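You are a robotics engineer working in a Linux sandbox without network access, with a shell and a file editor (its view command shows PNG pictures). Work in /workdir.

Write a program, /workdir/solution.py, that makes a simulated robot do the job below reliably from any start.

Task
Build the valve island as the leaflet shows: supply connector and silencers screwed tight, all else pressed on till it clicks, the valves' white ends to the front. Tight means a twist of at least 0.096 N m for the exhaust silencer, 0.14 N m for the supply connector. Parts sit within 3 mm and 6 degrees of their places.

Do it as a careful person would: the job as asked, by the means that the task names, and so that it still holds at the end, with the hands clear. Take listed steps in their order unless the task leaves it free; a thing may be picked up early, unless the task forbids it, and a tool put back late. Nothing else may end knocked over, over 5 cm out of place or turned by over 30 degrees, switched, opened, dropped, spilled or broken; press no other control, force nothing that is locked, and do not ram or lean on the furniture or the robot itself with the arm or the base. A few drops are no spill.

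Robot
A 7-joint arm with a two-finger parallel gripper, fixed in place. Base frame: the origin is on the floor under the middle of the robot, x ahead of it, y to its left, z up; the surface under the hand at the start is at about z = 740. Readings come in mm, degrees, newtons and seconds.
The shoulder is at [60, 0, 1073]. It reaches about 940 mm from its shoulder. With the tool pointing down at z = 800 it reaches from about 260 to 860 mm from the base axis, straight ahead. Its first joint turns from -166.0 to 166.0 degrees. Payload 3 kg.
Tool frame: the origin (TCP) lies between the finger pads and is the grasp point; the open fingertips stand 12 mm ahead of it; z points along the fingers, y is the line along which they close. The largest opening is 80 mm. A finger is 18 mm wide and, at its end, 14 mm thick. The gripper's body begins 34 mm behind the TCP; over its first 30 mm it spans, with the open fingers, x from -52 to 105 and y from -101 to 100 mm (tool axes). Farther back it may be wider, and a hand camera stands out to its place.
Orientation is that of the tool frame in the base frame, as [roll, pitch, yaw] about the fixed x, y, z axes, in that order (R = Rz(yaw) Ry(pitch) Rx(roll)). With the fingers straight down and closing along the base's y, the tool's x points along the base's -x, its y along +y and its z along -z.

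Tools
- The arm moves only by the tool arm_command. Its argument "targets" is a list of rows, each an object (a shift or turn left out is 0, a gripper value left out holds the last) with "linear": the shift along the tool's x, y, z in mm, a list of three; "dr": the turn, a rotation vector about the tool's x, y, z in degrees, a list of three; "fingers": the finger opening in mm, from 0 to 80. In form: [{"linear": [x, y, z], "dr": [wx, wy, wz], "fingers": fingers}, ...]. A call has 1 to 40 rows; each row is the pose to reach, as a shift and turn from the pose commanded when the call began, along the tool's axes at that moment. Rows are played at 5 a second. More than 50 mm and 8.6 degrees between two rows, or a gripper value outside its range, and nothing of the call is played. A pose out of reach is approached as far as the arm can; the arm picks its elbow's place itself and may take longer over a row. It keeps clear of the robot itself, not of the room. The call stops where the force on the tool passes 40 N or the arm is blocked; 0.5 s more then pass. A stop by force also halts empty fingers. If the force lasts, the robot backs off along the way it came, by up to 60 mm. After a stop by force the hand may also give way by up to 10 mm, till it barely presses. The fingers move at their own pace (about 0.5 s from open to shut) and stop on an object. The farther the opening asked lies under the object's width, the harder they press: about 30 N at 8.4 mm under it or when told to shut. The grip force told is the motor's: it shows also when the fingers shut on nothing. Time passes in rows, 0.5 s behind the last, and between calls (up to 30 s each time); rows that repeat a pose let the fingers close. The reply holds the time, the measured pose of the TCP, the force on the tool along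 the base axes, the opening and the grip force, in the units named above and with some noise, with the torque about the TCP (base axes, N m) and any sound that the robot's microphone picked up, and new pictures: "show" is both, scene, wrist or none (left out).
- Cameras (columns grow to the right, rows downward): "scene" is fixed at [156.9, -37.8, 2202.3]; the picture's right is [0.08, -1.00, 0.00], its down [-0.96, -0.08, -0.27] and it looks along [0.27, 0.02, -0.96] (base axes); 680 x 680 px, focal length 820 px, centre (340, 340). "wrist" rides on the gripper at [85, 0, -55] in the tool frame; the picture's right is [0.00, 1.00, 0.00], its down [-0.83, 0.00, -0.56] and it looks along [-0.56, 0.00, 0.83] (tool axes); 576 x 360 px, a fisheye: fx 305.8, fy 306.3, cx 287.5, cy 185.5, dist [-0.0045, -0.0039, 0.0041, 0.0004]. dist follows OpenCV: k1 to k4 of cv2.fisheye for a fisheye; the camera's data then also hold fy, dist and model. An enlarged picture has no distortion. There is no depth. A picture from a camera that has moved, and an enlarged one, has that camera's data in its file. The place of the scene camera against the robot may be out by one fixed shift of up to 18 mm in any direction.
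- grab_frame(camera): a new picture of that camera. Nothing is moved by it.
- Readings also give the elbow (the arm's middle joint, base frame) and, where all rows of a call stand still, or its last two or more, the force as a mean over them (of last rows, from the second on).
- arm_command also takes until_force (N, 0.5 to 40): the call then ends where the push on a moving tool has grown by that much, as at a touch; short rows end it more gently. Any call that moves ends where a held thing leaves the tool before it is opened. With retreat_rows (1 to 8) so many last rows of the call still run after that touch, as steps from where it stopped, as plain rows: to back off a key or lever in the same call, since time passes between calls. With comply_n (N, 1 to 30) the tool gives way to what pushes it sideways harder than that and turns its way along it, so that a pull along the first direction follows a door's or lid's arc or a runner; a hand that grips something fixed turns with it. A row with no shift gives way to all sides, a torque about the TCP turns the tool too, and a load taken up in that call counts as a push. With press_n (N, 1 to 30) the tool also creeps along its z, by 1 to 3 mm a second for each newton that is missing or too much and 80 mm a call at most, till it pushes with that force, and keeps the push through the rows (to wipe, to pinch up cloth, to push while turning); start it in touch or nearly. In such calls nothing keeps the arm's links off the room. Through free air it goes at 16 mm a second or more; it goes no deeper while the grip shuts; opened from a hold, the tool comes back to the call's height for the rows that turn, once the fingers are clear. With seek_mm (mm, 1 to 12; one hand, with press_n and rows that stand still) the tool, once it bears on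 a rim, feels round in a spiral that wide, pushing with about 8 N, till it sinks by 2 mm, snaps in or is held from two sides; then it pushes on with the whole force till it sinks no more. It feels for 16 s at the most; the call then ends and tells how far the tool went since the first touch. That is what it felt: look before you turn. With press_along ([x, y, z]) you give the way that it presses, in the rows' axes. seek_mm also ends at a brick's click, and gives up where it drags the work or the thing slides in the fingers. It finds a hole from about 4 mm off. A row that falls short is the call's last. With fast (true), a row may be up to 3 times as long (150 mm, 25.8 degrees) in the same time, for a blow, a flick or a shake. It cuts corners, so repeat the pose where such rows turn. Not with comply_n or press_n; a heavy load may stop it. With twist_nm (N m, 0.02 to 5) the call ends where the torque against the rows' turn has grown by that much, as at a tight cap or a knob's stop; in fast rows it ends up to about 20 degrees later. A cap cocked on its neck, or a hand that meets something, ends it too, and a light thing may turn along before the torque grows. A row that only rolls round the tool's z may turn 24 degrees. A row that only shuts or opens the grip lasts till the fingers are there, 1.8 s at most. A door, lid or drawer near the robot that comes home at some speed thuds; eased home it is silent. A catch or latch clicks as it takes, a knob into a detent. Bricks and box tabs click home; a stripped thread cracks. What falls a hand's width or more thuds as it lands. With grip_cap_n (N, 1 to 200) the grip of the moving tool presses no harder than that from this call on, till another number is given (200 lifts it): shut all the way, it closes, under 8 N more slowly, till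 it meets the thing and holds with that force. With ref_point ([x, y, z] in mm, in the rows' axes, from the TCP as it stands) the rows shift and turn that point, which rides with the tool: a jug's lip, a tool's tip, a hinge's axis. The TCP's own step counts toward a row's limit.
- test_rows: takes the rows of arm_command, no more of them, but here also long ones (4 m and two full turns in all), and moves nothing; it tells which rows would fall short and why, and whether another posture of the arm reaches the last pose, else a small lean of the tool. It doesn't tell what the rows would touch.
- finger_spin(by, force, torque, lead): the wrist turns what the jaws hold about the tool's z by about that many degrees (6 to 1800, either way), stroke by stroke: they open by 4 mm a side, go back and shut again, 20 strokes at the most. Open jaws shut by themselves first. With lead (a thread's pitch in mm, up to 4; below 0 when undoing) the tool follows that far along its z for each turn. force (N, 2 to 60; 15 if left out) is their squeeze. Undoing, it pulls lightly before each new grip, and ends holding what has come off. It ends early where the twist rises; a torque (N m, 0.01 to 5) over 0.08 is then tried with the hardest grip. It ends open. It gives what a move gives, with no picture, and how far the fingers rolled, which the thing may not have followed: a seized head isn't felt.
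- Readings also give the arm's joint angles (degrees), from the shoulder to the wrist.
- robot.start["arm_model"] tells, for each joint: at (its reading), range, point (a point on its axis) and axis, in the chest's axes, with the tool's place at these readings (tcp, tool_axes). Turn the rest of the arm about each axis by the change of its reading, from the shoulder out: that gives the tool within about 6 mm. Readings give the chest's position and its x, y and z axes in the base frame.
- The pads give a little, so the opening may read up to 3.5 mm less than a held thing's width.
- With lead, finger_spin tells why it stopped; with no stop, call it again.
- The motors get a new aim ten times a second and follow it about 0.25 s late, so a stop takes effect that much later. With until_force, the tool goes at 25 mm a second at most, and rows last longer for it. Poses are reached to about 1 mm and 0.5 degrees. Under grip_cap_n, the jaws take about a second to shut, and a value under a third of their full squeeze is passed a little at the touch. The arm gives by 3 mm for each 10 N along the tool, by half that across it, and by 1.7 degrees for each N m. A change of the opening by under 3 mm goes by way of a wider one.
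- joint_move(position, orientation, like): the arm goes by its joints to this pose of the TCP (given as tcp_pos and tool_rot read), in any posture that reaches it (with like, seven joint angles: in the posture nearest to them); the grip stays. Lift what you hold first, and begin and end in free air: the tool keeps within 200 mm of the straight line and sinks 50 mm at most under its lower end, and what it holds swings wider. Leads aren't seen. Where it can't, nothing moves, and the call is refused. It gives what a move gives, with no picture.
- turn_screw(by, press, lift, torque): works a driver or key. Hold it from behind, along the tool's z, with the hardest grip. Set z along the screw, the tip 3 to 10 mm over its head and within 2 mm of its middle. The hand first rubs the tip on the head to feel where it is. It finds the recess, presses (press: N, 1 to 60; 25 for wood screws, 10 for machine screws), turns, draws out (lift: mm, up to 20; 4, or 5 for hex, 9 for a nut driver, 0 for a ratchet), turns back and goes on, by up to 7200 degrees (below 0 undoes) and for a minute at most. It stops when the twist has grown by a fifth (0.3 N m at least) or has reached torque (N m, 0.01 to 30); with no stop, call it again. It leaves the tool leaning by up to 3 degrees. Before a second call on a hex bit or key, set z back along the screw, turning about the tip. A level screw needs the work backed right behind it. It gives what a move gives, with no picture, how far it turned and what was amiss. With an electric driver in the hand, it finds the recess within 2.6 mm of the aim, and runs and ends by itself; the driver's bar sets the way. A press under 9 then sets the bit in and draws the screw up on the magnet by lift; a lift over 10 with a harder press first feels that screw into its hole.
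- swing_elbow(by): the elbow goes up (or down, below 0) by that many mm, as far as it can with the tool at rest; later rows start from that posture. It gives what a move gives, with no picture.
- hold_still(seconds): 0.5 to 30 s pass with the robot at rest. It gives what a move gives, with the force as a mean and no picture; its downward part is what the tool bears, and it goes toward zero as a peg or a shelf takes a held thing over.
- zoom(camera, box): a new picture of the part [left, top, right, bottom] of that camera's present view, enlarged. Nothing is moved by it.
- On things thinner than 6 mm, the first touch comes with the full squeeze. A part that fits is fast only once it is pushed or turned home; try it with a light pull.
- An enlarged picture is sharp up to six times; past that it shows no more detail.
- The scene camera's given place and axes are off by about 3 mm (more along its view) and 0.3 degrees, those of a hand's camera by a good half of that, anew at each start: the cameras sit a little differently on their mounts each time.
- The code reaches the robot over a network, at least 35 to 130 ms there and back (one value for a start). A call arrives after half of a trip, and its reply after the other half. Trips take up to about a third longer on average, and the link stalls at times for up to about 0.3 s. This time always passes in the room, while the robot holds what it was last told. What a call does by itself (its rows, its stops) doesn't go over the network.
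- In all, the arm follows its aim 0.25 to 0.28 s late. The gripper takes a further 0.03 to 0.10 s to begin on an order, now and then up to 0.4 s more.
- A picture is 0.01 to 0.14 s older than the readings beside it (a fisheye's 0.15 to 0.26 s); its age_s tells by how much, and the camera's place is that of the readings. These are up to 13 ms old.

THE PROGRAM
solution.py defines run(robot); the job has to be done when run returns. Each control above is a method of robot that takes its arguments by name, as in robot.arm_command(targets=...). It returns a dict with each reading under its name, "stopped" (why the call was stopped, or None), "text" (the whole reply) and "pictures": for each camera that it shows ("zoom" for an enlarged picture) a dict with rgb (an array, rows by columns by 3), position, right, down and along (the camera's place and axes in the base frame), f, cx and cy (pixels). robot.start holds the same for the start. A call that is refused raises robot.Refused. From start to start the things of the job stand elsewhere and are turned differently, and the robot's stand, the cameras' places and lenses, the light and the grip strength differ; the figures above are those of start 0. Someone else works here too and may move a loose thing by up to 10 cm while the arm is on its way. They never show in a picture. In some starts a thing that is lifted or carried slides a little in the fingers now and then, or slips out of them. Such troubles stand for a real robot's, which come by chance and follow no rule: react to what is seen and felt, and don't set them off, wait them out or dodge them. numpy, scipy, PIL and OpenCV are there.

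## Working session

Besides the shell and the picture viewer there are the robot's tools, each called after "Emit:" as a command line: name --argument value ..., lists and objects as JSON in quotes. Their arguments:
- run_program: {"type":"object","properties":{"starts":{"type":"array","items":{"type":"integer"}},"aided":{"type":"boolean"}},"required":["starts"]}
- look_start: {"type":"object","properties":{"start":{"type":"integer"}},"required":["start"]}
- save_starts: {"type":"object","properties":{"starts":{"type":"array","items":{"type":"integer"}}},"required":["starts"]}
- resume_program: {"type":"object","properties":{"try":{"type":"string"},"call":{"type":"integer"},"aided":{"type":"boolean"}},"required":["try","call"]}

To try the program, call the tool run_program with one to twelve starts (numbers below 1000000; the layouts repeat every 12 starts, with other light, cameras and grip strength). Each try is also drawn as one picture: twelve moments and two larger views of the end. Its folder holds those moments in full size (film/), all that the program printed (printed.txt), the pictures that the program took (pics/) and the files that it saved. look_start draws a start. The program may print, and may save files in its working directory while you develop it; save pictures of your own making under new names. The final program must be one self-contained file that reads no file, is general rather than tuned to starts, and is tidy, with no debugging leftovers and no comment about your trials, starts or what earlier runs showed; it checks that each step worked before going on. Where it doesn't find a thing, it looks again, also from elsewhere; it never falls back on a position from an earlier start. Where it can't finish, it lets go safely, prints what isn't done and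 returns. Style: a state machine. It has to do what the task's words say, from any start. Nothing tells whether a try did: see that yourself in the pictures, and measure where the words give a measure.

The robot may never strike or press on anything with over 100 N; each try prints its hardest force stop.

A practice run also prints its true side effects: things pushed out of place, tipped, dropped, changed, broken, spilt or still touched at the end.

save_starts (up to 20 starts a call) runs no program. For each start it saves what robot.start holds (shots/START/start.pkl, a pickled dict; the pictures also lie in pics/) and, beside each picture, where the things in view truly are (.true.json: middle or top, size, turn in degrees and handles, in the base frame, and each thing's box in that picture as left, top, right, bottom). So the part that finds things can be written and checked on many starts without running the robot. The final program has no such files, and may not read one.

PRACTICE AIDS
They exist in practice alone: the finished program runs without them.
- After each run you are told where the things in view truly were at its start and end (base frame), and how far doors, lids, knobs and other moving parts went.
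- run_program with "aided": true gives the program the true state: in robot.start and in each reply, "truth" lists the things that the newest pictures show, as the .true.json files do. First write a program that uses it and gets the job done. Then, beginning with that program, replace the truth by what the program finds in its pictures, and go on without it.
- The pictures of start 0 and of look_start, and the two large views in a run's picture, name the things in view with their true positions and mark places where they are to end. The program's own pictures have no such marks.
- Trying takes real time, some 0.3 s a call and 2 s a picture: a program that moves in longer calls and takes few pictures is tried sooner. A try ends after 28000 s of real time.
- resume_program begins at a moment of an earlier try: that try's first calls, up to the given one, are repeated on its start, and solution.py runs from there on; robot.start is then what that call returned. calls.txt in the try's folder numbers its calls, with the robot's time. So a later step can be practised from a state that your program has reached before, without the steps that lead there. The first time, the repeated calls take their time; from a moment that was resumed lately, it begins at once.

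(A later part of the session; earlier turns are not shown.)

View /workdir/v/t.png

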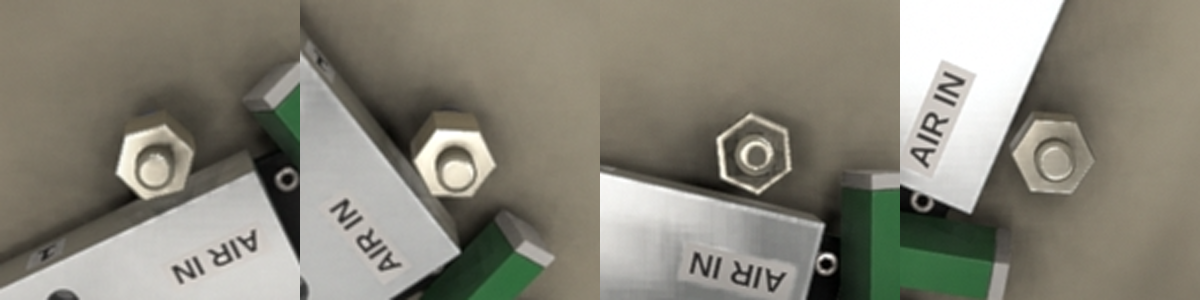

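```bash
cd /workdir; wc -l dev/src/*.py; cat dev/mk.sh; cat dev/src/10_geo.py dev/src/20_parts.py dev/src/30_cam.py
```

```text
   85 dev/src/10_geo.py
  138 dev/src/20_parts.py
  102 dev/src/30_cam.py
   97 dev/src/35_man.py
  234 dev/src/40_see.py
  206 dev/src/45_room.py
  133 dev/src/50_arm.py
  238 dev/src/60_plan.py
  489 dev/src/80_job.py
 1722 total
cd /workdir; cat dev/src/*.py dev/dbg.py $@ > solution.py; python3 -c "import solution"
import itertools
import math
from dataclasses import dataclass, replace

import cv2
import numpy as np
from numpy.linalg import inv, norm
from scipy.ndimage import map_coordinates
from scipy.optimize import least_squares
from scipy.spatial import ConvexHull
from scipy.spatial.transform import Rotation


# ---------------------------------------------------------------- poses (4 x 4 matrices; mm and degrees)

def shift(x=0.0, y=0.0, z=0.0):
    pose = np.eye(4)
    pose[:3, 3] = x, y, z
    return pose


def turn(x=0.0, y=0.0, z=0.0):
    """The turn by this rotation vector."""
    pose = np.eye(4)
    pose[:3, :3] = cv2.Rodrigues(np.radians(np.array([x, y, z], float)))[0]
    return pose


def nudge(six):
    return shift(*six[:3]) @ turn(*six[3:])


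def rotvec(pose):
    return Rotation.from_matrix(pose[:3, :3]).as_rotvec(degrees=True)


def moved(pose, points):
    return np.asarray(points, float) @ pose[:3, :3].T + pose[:3, 3]


def placed(pose, point):
    """The same attitude at another point."""
    pose = pose.copy()
    pose[:3, 3] = point
    return pose


def unit(vectors):
    return vectors / np.maximum(norm(vectors, axis=-1, keepdims=True), 1e-9)


def angle(a, b):
    return math.degrees(math.acos(np.clip(unit(np.asarray(a, float)) @ unit(np.asarray(b, float)), -1, 1)))


def bearing(vector):
    return math.degrees(math.atan2(vector[1], vector[0]))


def wrap(degrees, middle=0.0):
    return (degrees - middle + 180) % 360 - 180 + middle


def swing(a, b):
    """The least turn that takes direction a to direction b."""
    axis = np.cross(a, b)
    if norm(axis) < 1e-6:
        axis = np.cross(a, [0.6, 0.8, 0.0])
    return turn(*unit(axis) * angle(a, b))


UP = np.array([0.0, 0.0, 1.0])
DOWN = np.diag([-1.0, 1.0, -1.0, 1.0])


def tool_at(point, heading, lean=0.0):
    """Fingers down, the camera looking along the heading; a positive lean raises the camera."""
    return shift(*point) @ turn(z=heading) @ DOWN @ turn(y=lean)


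def split(tool):
    """A tool's attitude as its slant (a level rotation vector) and its heading."""
    slant = swing(-UP, tool[:3, 2])
    return rotvec(slant), bearing(-(slant.T @ tool)[:3, 0])



# ---------------------------------------------------------------- the parts

class Solid:
    """A convex piece of one colour, with points strung along its edges."""

    def __init__(self, colour, corners):
        hull = ConvexHull(corners)
        self.colour, self.corners = colour, np.array(corners, float)
        self.planes = np.unique(hull.equations.round(5), axis=0)
        edges = []
        for face, others in enumerate(hull.neighbors):
            for k, other in enumerate(others):
                normals = hull.equations[[face, other], :3]
                if other > face and normals[0] @ normals[1] < 0.9999:
                    a, b = self.corners[np.delete(hull.simplices[face], k)]
                    count = int(norm(b - a) / 1.5 + 0.5)
                    edges += [[a + (b - a) * (i + 0.5) / count, unit(b - a), *normals] for i in range(count)]
        self.edges = np.array(edges)

    def hides(self, points, eye):
        """Which of the points lie behind this piece."""
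        above = points @ self.planes[:, :3].T + self.planes[:, 3] + 0.15
        rate = (eye - points) @ self.planes[:, :3].T
        share = -above / np.where(abs(rate) < 1e-9, 1e-9, rate)
        return np.where(rate < -1e-9, share, 0).max(1) < np.where(rate >= -1e-9, share, 1).min(1)


def block(colour, back, front, width, height, bevel=0.5):
    spans = np.array([[back, front], [-width / 2, width / 2], [0, height]], float)
    return Solid(colour, [corner for axis in np.eye(3) for corner in
                          itertools.product(*spans + np.outer(1 - axis, [bevel, -bevel]))])


def drum(colour, *rings, sides=24, x=0.0):
    """A round or six-sided piece through rings given as (height, diameter)."""
    turns = np.arange(sides) * 2 * math.pi / sides
    return Solid(colour, [[x + d / 2 * math.cos(t), d / 2 * math.sin(t), z] for z, d in rings for t in turns])


def slab(colour, height, *dots):
    return [block('white', -24, -18.9, 18, height - 0.2), block(colour, -18.9, 24, 18, height - 0.2),
            *(drum('yellow', (height - 0.2, 5.9), (height + 0.7, 5.9), sides=12, x=x) for x in dots)]


@dataclass(eq=False)
class Kind:
    """A kind of part. Its frame lies at its foot, z up; a white end is toward -x."""
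    name: str
    colour: str
    height: float
    symmetry: int           # the turn about z after which it looks the same; 0 for any
    pieces: list
    patch: tuple            # the least and the most of its colour that a picture shows (square mm)
    grip: float             # the TCP's height over its foot when held
    flank: tuple            # from where to where over its foot the pads may lie
    faces: list             # how it can be gripped: the tool's headings, the width, the face's half breadth
    entry: float            # the foot's height over the manifold where it first can touch
    twist: float = 0.0      # the torque to screw it tight with (N m); 0 if it is pressed on
    mark: tuple = ()        # a bright dot on its top or a dark hole in its foot, if its shape does not tell which is which
    rolls: tuple = (0,)     # the turns about x after which its shape is the same

    def __post_init__(self):
        self.corners = np.concatenate([piece.corners for piece in self.pieces])
        self.centre = np.array([0, 0, self.height / 2])
        self.boxy = self.symmetry >= 180

    def attitudes(self):
        """The ways in which it can rest, in groups, the likeliest first."""
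        def spun(rests, span=360):
            return [turn(z=yaw) @ rest for rest in rests for yaw in range(0, max(span, 1), 15)]
        sides = [turn(x=90), turn(y=90)] if self.boxy else [turn(x=90)]
        if self.symmetry < 360:
            return [spun([turn()], self.symmetry), spun(sides) + spun([turn(x=180)], self.symmetry)]
        return [spun([turn()]), spun([turn(x=22), turn(x=-22), turn(y=18), turn(y=-18)]),
                spun(sides + [turn(x=-90), turn(y=-90), turn(x=180)])]


ALL_ROUND = range(0, 360, 15)
SLAB_FACES = [((0, 180), 18, 23), ((90, 270), 48, 8)]
CONNECTOR = Kind('supply connector', 'blue', 40, 60, [
    drum('metal', (0, 11), (1.5, 13), (10, 13)), drum('metal', (10, 26.6), (28, 26.6), sides=6),
    drum('metal', (28, 20), (36, 20)), drum('blue', (36, 19), (39.4, 19), (40, 18))],
    patch=(35, 700), grip=26, flank=(10, 28), faces=[(range(0, 360, 60), 23, 5)], entry=0, twist=0.2)
SILENCER = Kind('exhaust silencer', 'brown', 45, 60, [
    drum('metal', (0, 10), (9, 10)), drum('brown', (9.4, 19.8), (15, 19.8), sides=6),
    drum('brown', (15, 18), (42.6, 18), (45, 14.4))],
    patch=(150, 3000), grip=34, flank=(16, 42), faces=[(ALL_ROUND, 18, 0)], entry=0, twist=0.14)
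COVER = Kind('blanking cover', 'green', 18, 360, slab('green', 18),
             patch=(250, 3000), grip=20, flank=(1, 17), faces=SLAB_FACES, entry=6,
             mark=(6, 0, 0), rolls=(0, 90, 180, 270))
SINGLE = Kind('single valve', 'blue', 32, 360, slab('blue', 32, -11.5),
              patch=(480, 9000), grip=27, flank=(1, 31), faces=SLAB_FACES, entry=6,
              mark=(-11.5, 0, 32.4), rolls=(0, 180))
DOUBLE = Kind('double valve', 'red', 38, 360, slab('red', 38, -11.5, 17),
              patch=(400, 9000), grip=32, flank=(1, 37), faces=SLAB_FACES, entry=6,
              mark=(-11.5, 0, 38.4), rolls=(0, 180))
COIL = Kind('solenoid coil', 'black', 34, 180, [
    block('black', -12, 12, 18, 33.4, 1.2), drum('yellow', (33.4, 6.9), (34.7, 6.9), sides=12)],
    patch=(220, 9000), grip=32, flank=(1, 32), faces=[((0, 180), 18, 10), ((90, 270), 24, 7)], entry=7,
    mark=(0, 0, 34.3), rolls=(0, 180))
FITTING = Kind('hose fitting', 'red', 31, 0, [
    drum('brown', (0, 7.7), (1, 8.7), (10, 8.7)), drum('white', (10, 14), (27.2, 14), (28, 13)),
    drum('red', (28, 13), (30.5, 13), (31, 12))],
    patch=(18, 400), grip=25, flank=(10, 30), faces=[(ALL_ROUND, 14, 0)], entry=0)
KINDS = [DOUBLE, SINGLE, COVER, SILENCER, COIL, CONNECTOR, FITTING]     # the larger of a colour first


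class Thing:
    """A part at a pose; its score tells how well the pictures bear that out."""

    def __init__(self, kind, pose, score=1.0):
        self.kind, self.pose, self.score = kind, pose, score
        self.failures = 0

    @property
    def centre(self):
        return moved(self.pose, self.kind.centre)

    @property
    def tilt(self):
        return angle(self.pose[:3, 2], UP)

    @property
    def lowest(self):
        return moved(self.pose, self.kind.corners)[:, 2].min()

    @property
    def twins(self):
        """The part in all the poses that have this outline."""
        middle = shift(*self.kind.centre)
        return [Thing(self.kind, self.pose @ middle @ turn(x=roll) @ inv(middle), self.score) for roll in self.kind.rolls]

    @property
    def mark(self):
        """Where its mark is, and which way that faces."""
        return moved(self.pose, self.kind.mark), self.pose[:3, 2] * (1 if self.kind.mark[2] else -1)

# ---------------------------------------------------------------- pictures

MOUNT = shift(85, 0, -55) @ turn(y=-34.2) @ turn(z=90)      # the hand camera in the tool frame
FRAME, FRAME_MIDDLE, FRAME_FOCUS = (576, 360), np.array([287.5, 185.5]), 306.0


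def ramp(values, zero, one):
    return np.clip((values - zero) / (one - zero), 0, 1)


def fingers(gap):
    """The two fingers' pads and shanks, in the tool frame."""
    def piece(side, *rings):
        return Solid('', [[x, side * (gap / 2 + y), z] for z, half, near, far in rings
                          for x in (-half, half) for y in (near, far)])
    return [piece(side, *rings) for side in (-1, 1) for rings in (
        [(12.5, 9.5, -0.3, 13), (-9, 9.5, -0.3, 17)], [(-8, 10, 2, 17), (-24, 11, 9, 29), (-40, 12, 9, 29)])]


class View:
    """One enlarged picture of the hand camera, with the tool's pose and opening at that time."""

    def __init__(self, picture, tool, gap, mount):
        self.rgb = picture['rgb']
        self.focus = picture['f']
        self.middle = np.array([picture['cx'], picture['cy']]) - 0.5
        self.tool, self.gap = tool, gap
        self.remount(mount)

    def remount(self, mount):
        self.camera = self.tool @ mount
        self.eye = self.camera[:3, 3]

    def develop(self, table):
        """Tells how much each pixel is of each colour, judged against the table's colour."""
        self.level = cv2.GaussianBlur(self.rgb.astype(np.float32), (0, 0), 0.7) / np.float32(table)
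        log = np.log(self.level + 0.05)
        red, blue, light = log[..., 0] - log[..., 1], log[..., 2] - log[..., 1], self.level.max(2)
        plain = ramp(abs(red), 0.25, 0.15)
        self.colour = {
            'red': ramp(red, 0.3, 0.55) * ramp(blue, -0.6, -0.4),
            'blue': ramp(blue, 0.25, 0.45) * ramp(red, 0.25, 0.05),
            'green': ramp(red, -0.18, -0.35) * ramp(blue, 0.1, -0.05),
            'brown': ramp(blue, -0.18, -0.35) * ramp(red, 0.0, 0.1) * ramp(red, 0.5, 0.35),
            'yellow': ramp(blue, -0.3, -0.6) * ramp(light, 0.4, 0.6),
            'black': plain * ramp(light, 0.48, 0.3) * ramp(blue, 0.19, 0.12) * ramp(blue, -0.3, -0.15),
            'white': plain * ramp(light, 0.45, 0.65) * ramp(blue, 0.03, 0.06) * ramp(blue, 0.18, 0.14),
            'slate': plain * ramp(light, 0.9, 0.75) * ramp(blue, 0.11, 0.15) * ramp(blue, 0.3, 0.25)}
        self.clear = 1 - self.cover([moved(self.tool, piece.corners) for piece in fingers(self.gap)], 3)
        return self

    def cover(self, hulls, grow=0):
        """The mask of these convex bodies, each given by its corners."""
        mask = np.zeros(self.rgb.shape[:2], np.uint8)
        for corners in hulls:
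            if self.depth(corners).max() > 0:
                outline = np.clip(self.project(corners), -3e4, 3e4).round().astype(np.int32)
                cv2.fillConvexPoly(mask, cv2.convexHull(outline), 1)
        return cv2.dilate(mask, np.ones((2 * grow + 1,) * 2))

    def scale(self, point):
        """Pixels to the mm at this point."""
        return self.focus / max(self.depth(point), 1.0)

    def sees(self, point, radius=0.0):
        pixel = self.project(point)
        return bool(self.depth(point) > 20 and self.shows(pixel, radius * self.scale(point))
                    and self.clear[int(pixel[1]), int(pixel[0])])

    def depth(self, points):
        return (np.asarray(points, float) - self.eye) @ self.camera[:3, 2]

    def project(self, points):
        local = (np.asarray(points, float) - self.eye) @ self.camera[:3, :3]
        return local[..., :2] / np.maximum(local[..., 2:], 1.0) * self.focus + self.middle

    def onto(self, pixels, height):
        """Where the rays through these pixels meet a level plane."""
        flat = (np.asarray(pixels, float) - self.middle) / self.focus
        rays = np.concatenate([flat, np.ones_like(flat[..., :1])], -1) @ self.camera[:3, :3].T
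        return self.eye + rays * (height - self.eye[2]) / np.minimum(rays[..., 2:], -1e-3)

    def shows(self, pixels, border=0):
        return ((pixels >= border) & (pixels <= np.array(self.rgb.shape[1::-1]) - 1 - border)).all(-1)


def sample(image, pixels):
    """The image's values at these pixels (any array of x, y pairs)."""
    flat = pixels.reshape(-1, pixels.shape[-2], 2).astype(np.float32)
    values = cv2.remap(image, flat[..., 0], flat[..., 1], cv2.INTER_LINEAR, borderMode=cv2.BORDER_REPLICATE)
    return values.reshape(pixels.shape[:-1] + image.shape[2:])


def zoom_box(tool, point, radius):
    """The square of the fisheye frame that holds a ball round the point."""
    local = moved(inv(tool @ MOUNT), point)
    centre = FRAME_MIDDLE + unit(local[:2]) * math.radians(angle(local, UP)) * FRAME_FOCUS
    half = np.clip(FRAME_FOCUS * math.atan(radius / norm(local)), 44, FRAME[1] / 2)
    centre = np.clip(centre, half, np.array(FRAME) - half)
    return [int(round(v)) for v in (*(centre - half), *(centre + half))]
```

```bash
cd /workdir; cat dev/src/35_man.py dev/src/40_see.py
```

```text
# ---------------------------------------------------------------- finding the manifold

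PITCH, PAD = 34.0, np.array([46.0, 16.0])
STATIONS = [2 * PITCH, PITCH, 0.0, -PITCH, -2 * PITCH]      # across the manifold, stations 1 to 5
DECK = 30.0                                                 # the manifold's top over the table


def greenness(view):
    rgb = cv2.GaussianBlur(view.rgb.astype(np.float32), (0, 0), 0.7)
    return (rgb[..., 1] - np.maximum(rgb[..., 0], rgb[..., 2] * 0.9)) / (rgb[..., 1] + 8)


def spot_manifold(view, height):
    """The manifold's pose from its row of green seals and the dark sockets behind them, or None.

    Its frame lies on the middle seal, x to the back and y to the supply port."""
    green = (greenness(view) > 0.2).astype(np.uint8)
    grey = view.rgb.astype(np.float32).mean(2)
    count, _, stats, centres = cv2.connectedComponentsWithStats(green)
    blobs = [view.onto(centres[k], height) for k in range(1, count) if stats[k, 4] > 60]
    inside = np.array([[x, y + side, 0] for y in STATIONS for x in (-18, 0, 19) for side in (-5, 5)])
    beside = np.array([[x, y + side, 0] for y in STATIONS for x in (-18, 0, 19) for side in (-15, 15)])
    sockets = np.array([[x, y + side, 4] for y in STATIONS for x in (33, 40, 47) for side in (-11, 11)])
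    best, found = 0.7, None
    for a, b in itertools.permutations(blobs, 2):
        steps = round(norm(b - a) / PITCH)
        if not 2 <= steps <= 4 or abs(norm(b - a) / steps - PITCH) > 3:
            continue
        for first in range(5 - steps):
            pose = shift(*(a + b) / 2) @ turn(z=bearing(b - a) - 90) @ shift(y=(2 - first - steps / 2) * PITCH)
            seen = [view.project(moved(pose, points)) for points in (inside, beside, sockets, sockets * [-1, 1, 1])]
            if not view.shows(seen[0]).all():
                continue
            score = sample(green, seen[0]).mean() - sample(green, seen[1]).mean()
            if score > best and sample(grey, seen[2]).mean() < sample(grey, seen[3]).mean():
                best, found = score, pose
    return found


def seal_outline():
    """Points on the seals' edges and the outward directions there, in the manifold's frame."""
    points, normals = [], []
    for y, side in itertools.product(STATIONS, (-1, 1)):
        for t in np.linspace(-0.42, 0.42, 8):
            points.append([t * PAD[0], y + side * PAD[1] / 2, 0])
            normals.append([0, side, 0])
        for t in np.linspace(-0.35, 0.35, 5):
            points.append([side * PAD[0] / 2, y + t * PAD[1], 0])
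            normals.append([side, 0, 0])
    return np.array(points), np.array(normals, float)


def seal_edges(view, points, normals, reach):
    """Where the picture shows those edges: which were found, their pixels and their normals."""
    pixels = view.project(points)
    along = unit(view.project(points + 0.1 * np.cross(normals, UP)) - pixels)
    across = along[:, ::-1] * [1, -1]
    across *= np.sign(((view.project(points + 0.1 * normals) - pixels) * across).sum(1))[:, None]
    steps = np.arange(-reach, reach + 0.1, 0.25)
    lines = pixels[:, None] + across[:, None] * steps[:, None]
    level = cv2.GaussianBlur(view.rgb.astype(np.float32).mean(2), (0, 0), 0.8)
    rise = np.gradient(map_coordinates(level, [lines[..., 1], lines[..., 0]], mode='nearest'), axis=1)
    green = sample(greenness(view), np.stack([lines - 3 * across[:, None], lines + 3 * across[:, None]]))
    rise *= (green[0] > 0.15) & (green[1] < 0.15)
    peak = rise.argmax(1)
    good = view.shows(lines, 3).all(1) & (rise.max(1) > 0.8) & (peak > 0) & (peak < len(steps) - 1)
    return good, pixels + across * steps[peak, None], across


def calibrate(views, manifold, felt=False):
    """Fits the camera's mount and the manifold's pose to the seals' edges in all views.

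    Returns both and the median miss in pixels. A height that was felt is kept."""
    points, normals = seal_outline()
    priors = np.array([0.1, 0.1, 0.1, 0.3, 0.3, 0.3, 0.01, 0.01, 0.01, 0.01, 0.01])

    def unpack(x):
        for view in views:
            view.remount(MOUNT @ nudge(x[:6]))
        pose = manifold @ shift(x[6], x[7], 0 if felt else x[8]) @ turn(z=x[9])
        return pose, moved(pose, points + normals * x[10])

    def misses(x):
        world = unpack(x)[1]
        return np.concatenate([((view.project(world) - pixels) * across).sum(1)[good]
                               for view, (good, pixels, across) in zip(views, edges)] + [x * priors])

    x = np.zeros(11)
    for reach in (18, 12, 6, 3, 3):
        pose, world = unpack(x)
        edges = [seal_edges(view, world, normals @ pose[:3, :3].T, reach) for view in views]
        fit = least_squares(misses, x, loss='cauchy', f_scale=reach / 8)
        x = fit.x
    enough = sum(good.sum() > 30 for good, _, _ in edges) >= 3
    return MOUNT @ nudge(x[:6]), unpack(x)[0], np.median(abs(fit.fun)) if enough else math.inf



# ---------------------------------------------------------------- finding parts

SURE = 0.48     # the score from which a part counts as seen
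MARKED = 0.2    # the contrast from which its mark does


def outline(kind, eye):
    """The points of a part's pieces that an eye (in the part's frame) sees on their outlines."""
    found = []
    for piece in kind.pieces:
        facing = ((eye - piece.edges[:, :1]) * piece.edges[:, 2:]).sum(2) > 0
        creased = ((piece.edges[:, 2] * piece.edges[:, 3]).sum(1) < 0.6) & (piece.colour == 'metal')
        edges = piece.edges[(facing[:, 0] != facing[:, 1]) | creased & facing[:, 0]]
        for other in kind.pieces:
            if other is not piece:
                edges = edges[~other.hides(edges[:, 0], eye)]
        if len(edges):
            found.append((piece, edges))
    return found


def find_edges(view, kind, pose, reach):
    """Looks across the part's outlines for its edges, so many pixels either way.

    Returns the outline's points, the pixels found for them, the normals there and how sure each is."""
    steps = np.arange(-reach - 3, reach + 3.1, 0.5)
    rows = [np.zeros((0, 8))]
    for piece, edges in outline(kind, moved(inv(pose), view.eye)):
        pixels = view.project(moved(pose, edges[:, 0]))
        across = unit(view.project(moved(pose, edges[:, 0] + 0.1 * edges[:, 1])) - pixels)[:, ::-1] * [1, -1]
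        across *= np.sign(((pixels - view.project(moved(pose, piece.corners.mean(0)))) * across).sum(1))[:, None]
        lines = pixels[:, None] + across[:, None] * steps[:, None]
        level = sample(view.level, lines)
        rise = norm(level[:, 2:] - level[:, :-2], axis=2)
        before, here, after = rise[:, 4:-6], rise[:, 5:-5], rise[:, 6:-4]
        merit = here / (here + 0.03) * (here >= before) * (here > after) / (1 + (steps[6:-6] / reach) ** 2)
        if piece.colour in view.colour:
            member = sample(view.colour[piece.colour], lines)
            inner, outer = (member[:, :-12] + member[:, 2:-10]) / 2, (member[:, 12:] + member[:, 10:-2]) / 2
            merit *= 0.1 + 0.9 * inner * (1 - 0.85 * outer)
        else:
            merit *= 0.4 * here / (here + 0.03)
        at = np.arange(len(lines)), merit.argmax(1)
        offset = steps[6:-6][at[1]] + 0.25 * (after - before)[at] / np.maximum((2 * here - after - before)[at], 1e-6)
        seen = view.shows(pixels, 4) & (sample(view.clear, lines[:, [4, len(steps) // 2, -5]]).min(1) > 0)
        rows.append(np.column_stack([edges[:, 0], pixels + across * offset[:, None], across, merit[at]])[seen])
    rows = np.concatenate(rows)
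    return rows[:, :3], rows[:, 3:5], rows[:, 5:7], rows[:, 7]


def fit_edges(views, kind, pose, slack, reaches=(5.0, 3.0, 1.5, 0.8), frame=None):
    """Moves the part till its outlines lie on the pictures' edges.

    The slack is how far (mm, degrees) it may well be off, along the axes of the frame (else the base's).
    Returns the pose and the mean sureness of the edges that then fit."""
    centre = moved(pose, kind.centre)
    frame = shift(*centre) if frame is None else frame
    within = inv(frame) @ pose
    slack, x, support = np.array(slack, float), np.zeros(6), 0.0

    def misses(x):
        moved_pose = frame @ nudge(x * slack) @ within
        return np.concatenate([((view.project(moved(moved_pose, points)) - pixels) * across).sum(1)
                               for view, (points, pixels, across, _) in zip(views, edges)])

    for reach in reaches:
        spans = [max(2, round(reach * view.scale(centre))) for view in views]
        edges = [find_edges(view, kind, frame @ nudge(x * slack) @ within, span) for view, span in zip(views, spans)]
        sure = np.concatenate([found[3] for found in edges])
        widths = np.concatenate([np.full(len(found[3]), span / 3) for found, span in zip(edges, spans)])
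        if len(sure) < 10:
            return pose, 0.0
        slopes = np.column_stack([(misses(x + 0.01 * step) - misses(x)) / 0.01 for step in np.eye(6)])
        for widen in (3, 2, 1.4, 1, 1):
            miss = misses(x)
            weights = sure / (1 + (miss / widths / widen) ** 2) ** 2 / (2 * widths) ** 2
            x -= np.linalg.solve((slopes.T * weights) @ slopes + np.eye(6), (slopes.T * weights) @ miss + x)
        support = np.mean(sure * (abs(misses(x)) < 1.5 * widths))
    return frame @ nudge(x * slack) @ within, support


def stencils(view, kind, pose, origin, zoom, size):
    """Masks of the part's colours as the view would show them, and a band round its own colour."""
    eye = moved(inv(pose), view.eye)
    axis = 0 if kind.symmetry == 360 else 2

    def order(piece):
        if piece.colour == 'yellow':
            return 1.0 if eye[2] > kind.height else -math.inf
        return -abs(eye[axis] - np.clip(eye[axis], piece.corners[:, axis].min(), piece.corners[:, axis].max()))

    names = sorted({piece.colour for piece in kind.pieces})
    labels = np.zeros((size, size), np.uint8)
    for piece in sorted(kind.pieces, key=order):
        corners = ((view.project(moved(pose, piece.corners)) - origin) * zoom + size // 2) * 16
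        cv2.fillConvexPoly(labels, cv2.convexHull(corners.astype(np.int32)), names.index(piece.colour) + 1, shift=4)
    masks = {name: np.float32(labels == k + 1) for k, name in enumerate(names) if name != 'metal'}
    inner = cv2.dilate(masks[kind.colour], np.ones((3, 3)))
    return masks, cv2.dilate(inner, cv2.getStructuringElement(cv2.MORPH_ELLIPSE, (7, 7))) - inner


class Matcher:
    """Scores how well a part's colours would fit one view, anywhere within a radius of a point."""
    GRAIN, SIZE = 0.8, 101      # mm to the pixel, and the stencils' width

    def __init__(self, view, kind, point, radius):
        self.view, self.kind = view, kind
        self.zoom = 1 / (self.GRAIN * view.scale(point))
        self.origin, self.half = view.project(point), self.SIZE // 2 + int(1.3 * radius / self.GRAIN)
        warp = np.column_stack([np.eye(2) * self.zoom, self.half - self.origin * self.zoom])
        self.maps = {name: cv2.warpAffine(view.colour[name] * view.clear, warp, (2 * self.half + 1,) * 2)
                     for name in {piece.colour for piece in kind.pieces} - {'metal'}}

    def scores(self, pose, centres):
        """The fit of the part in this attitude, with its centre at each of these points."""
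        middle = self.view.project(moved(pose, self.kind.centre))
        masks, band = stencils(self.view, self.kind, pose, middle, self.zoom, self.SIZE)
        areas = {name: mask.sum() for name, mask in masks.items() if mask.sum() > 3 and name != 'yellow'}
        if self.kind.colour not in areas:
            return np.zeros(centres.shape[:-1])
        total = sum(area ** 0.5 for area in areas.values())
        kernels = {name: masks[name] / (area ** 0.5 * total) for name, area in areas.items()}
        kernels[self.kind.colour] -= 0.7 * band / band.sum()
        if 'yellow' in masks:
            far = cv2.erode(1 - masks['yellow'], np.ones((3, 3))) * masks[self.kind.colour]
            kernels['yellow'] = 0.1 * masks['yellow'] / max(masks['yellow'].sum(), 20) - 0.004 * far
        fits = sum(cv2.matchTemplate(self.maps[name], np.float32(kernel), cv2.TM_CCORR)
                   for name, kernel in kernels.items())
        return sample(fits, (self.view.project(centres) - self.origin) * self.zoom + self.half - self.SIZE // 2)


def likeness(views, thing):
    """How well the part's colours fit the views where it is said to be (0 to 1)."""
    return float(np.mean([Matcher(view, thing.kind, thing.centre, 2).scores(thing.pose, thing.centre[None])[0]
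                          for view in views]))


def settle(views, kind, pose, ground):
    """Refines a rough pose. A part that is all but level is taken to be so, and to rest on the ground if it nearly does."""
    pose, support = fit_edges(views, kind, pose, [4, 4, 4, 8, 8, 8])
    rests = np.concatenate([np.eye(3), -np.eye(3)])
    down = pose[:3, :3] @ rests[(rests @ pose[2, :3]).argmax()]
    if angle(down, UP) < (2.5 if kind.boxy else 6):
        centre = moved(pose, kind.centre)
        pose = shift(*centre) @ swing(down, UP) @ shift(*-centre) @ pose
        above = Thing(kind, pose).lowest - ground
        resting = abs(above) < 2
        pose, support = fit_edges(views, kind, shift(z=-above * resting) @ pose,
                                  [2, 2, 0.1 if resting else 2, 0.01, 0.01, 4], (1.5, 0.8))
    thing = Thing(kind, pose)
    thing.score = 0.6 * likeness(views, thing) + 0.6 * support
    return thing


def rough_poses(views, kind, point, radius, attitudes, places):
    """The best fits of the part's colours among these attitudes, each at the centres that places gives for it."""
    matchers = [Matcher(view, kind, point, radius) for view in views]
    found = []
    for attitude in attitudes:
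        pose = attitude @ shift(*-kind.centre)
        centres = places(pose)
        scores = sum(matcher.scores(shift(*point) @ pose, centres) for matcher in matchers) / len(views)
        scores -= 0.002 * (centres[..., 2] - centres[..., 2].min())
        found.append((scores.max(), shift(*centres.reshape(-1, 3)[scores.argmax()]) @ pose))
    found.sort(key=lambda entry: -entry[0])
    return [pose for score, pose in found[:5] if score > max(0.2, found[0][0] - 0.12)]


def locate(views, kind, point, ground):
    """The likeliest pose of such a part near the point, as a Thing."""
    span = np.arange(-22, 22.1, 1.0)
    grid = np.stack(np.meshgrid(point[0] + span, point[1] + span, ground + np.array([0, 5, 9, 18, DECK])), -1)
    grid = grid.reshape(len(span), -1, 3)
    best = Thing(kind, shift(*point), 0.0)
    for rank, attitudes in enumerate(kind.attitudes()):
        bar = best.score + 0.03 * (rank > 0)
        for pose in rough_poses(views, kind, point, 37, attitudes, lambda rest: grid - UP * Thing(kind, rest).lowest):
            thing = settle(views, kind, pose, ground)
            if thing.score > max(bar, best.score) and thing.lowest > ground - 4:
                best = thing
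        if best.score > 0.8:
            break
    return best


def mark_contrast(views, thing):
    """How plainly the part's mark stands out where it should be; None if no view faces it."""
    point, normal = thing.mark
    circle = np.array([moved(turn(z=spin), [1, 0, 0]) for spin in range(0, 360, 20)]) @ thing.pose[:3, :3].T
    found = []
    for view in views:
        if angle(view.eye - point, normal) < 66 and view.sees(point, 8):
            spot, ring = (np.median(sample(view.level[..., 1], view.project(point + radius * circle))) for radius in (1.2, 6))
            found.append(math.log((spot + 0.03) / (ring + 0.03)) * (1 if thing.kind.mark[2] else -1))
    return max(found, default=None)


def right_way_up(views, thing):
    """Of the poses with the part's outline, the one that its mark bears out best, else the most upright."""
    def evidence(twin):
        contrast = mark_contrast(views, twin)
        return (0 if contrast is None else 1 if contrast > MARKED else -1) - twin.tilt / 360

    return max(thing.twins, key=evidence) if thing.kind.mark else thing


def pad_frame(tool):
    """The tool's frame, turned about the line of the pads till its z points as far up as it can."""
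    up = unit(UP - tool[:3, 1] * tool[2, 1])
    frame = tool.copy()
    frame[:3, :3] = np.column_stack([np.cross(tool[:3, 1], up), tool[:3, 1], up])
    return frame


def way_out(tool):
    """Upward, along the pads."""
    return pad_frame(tool)[:3, 2]


def slide_of(view, thing):
    """How far a held part has slid down between the pads, and how well its outline then meets the picture's edges."""
    slides = np.arange(-1, 20, 0.5)
    edges = np.concatenate([edges for _, edges in outline(thing.kind, moved(inv(thing.pose), view.eye))])
    points = moved(thing.pose, edges[:, 0]) - slides[:, None, None] * way_out(view.tool)
    pixels = view.project(points)
    across = unit(view.project(points + 0.1 * edges[:, 1] @ thing.pose[:3, :3].T) - pixels)[..., ::-1] * [1, -1]
    log = cv2.GaussianBlur(np.log(view.level + 0.05), (0, 0), 1.0)
    levels = [sample(log, pixels + step * across) for step in (-3.5, -1.5, 0.5, -0.5, 1.5, 3.5)]
    rise = np.max([norm(after - before, axis=-1) for before, after in zip(levels[:3], levels[3:])], 0)
    weights = sample(view.clear, pixels) * across[..., 1] ** 2
    fits = (weights * rise / (rise + 0.15)).sum(1) / (weights.sum(1) + 2) + 0.03 * (abs(slides) <= 1)
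    return slides[fits.argmax()], fits.max()
```

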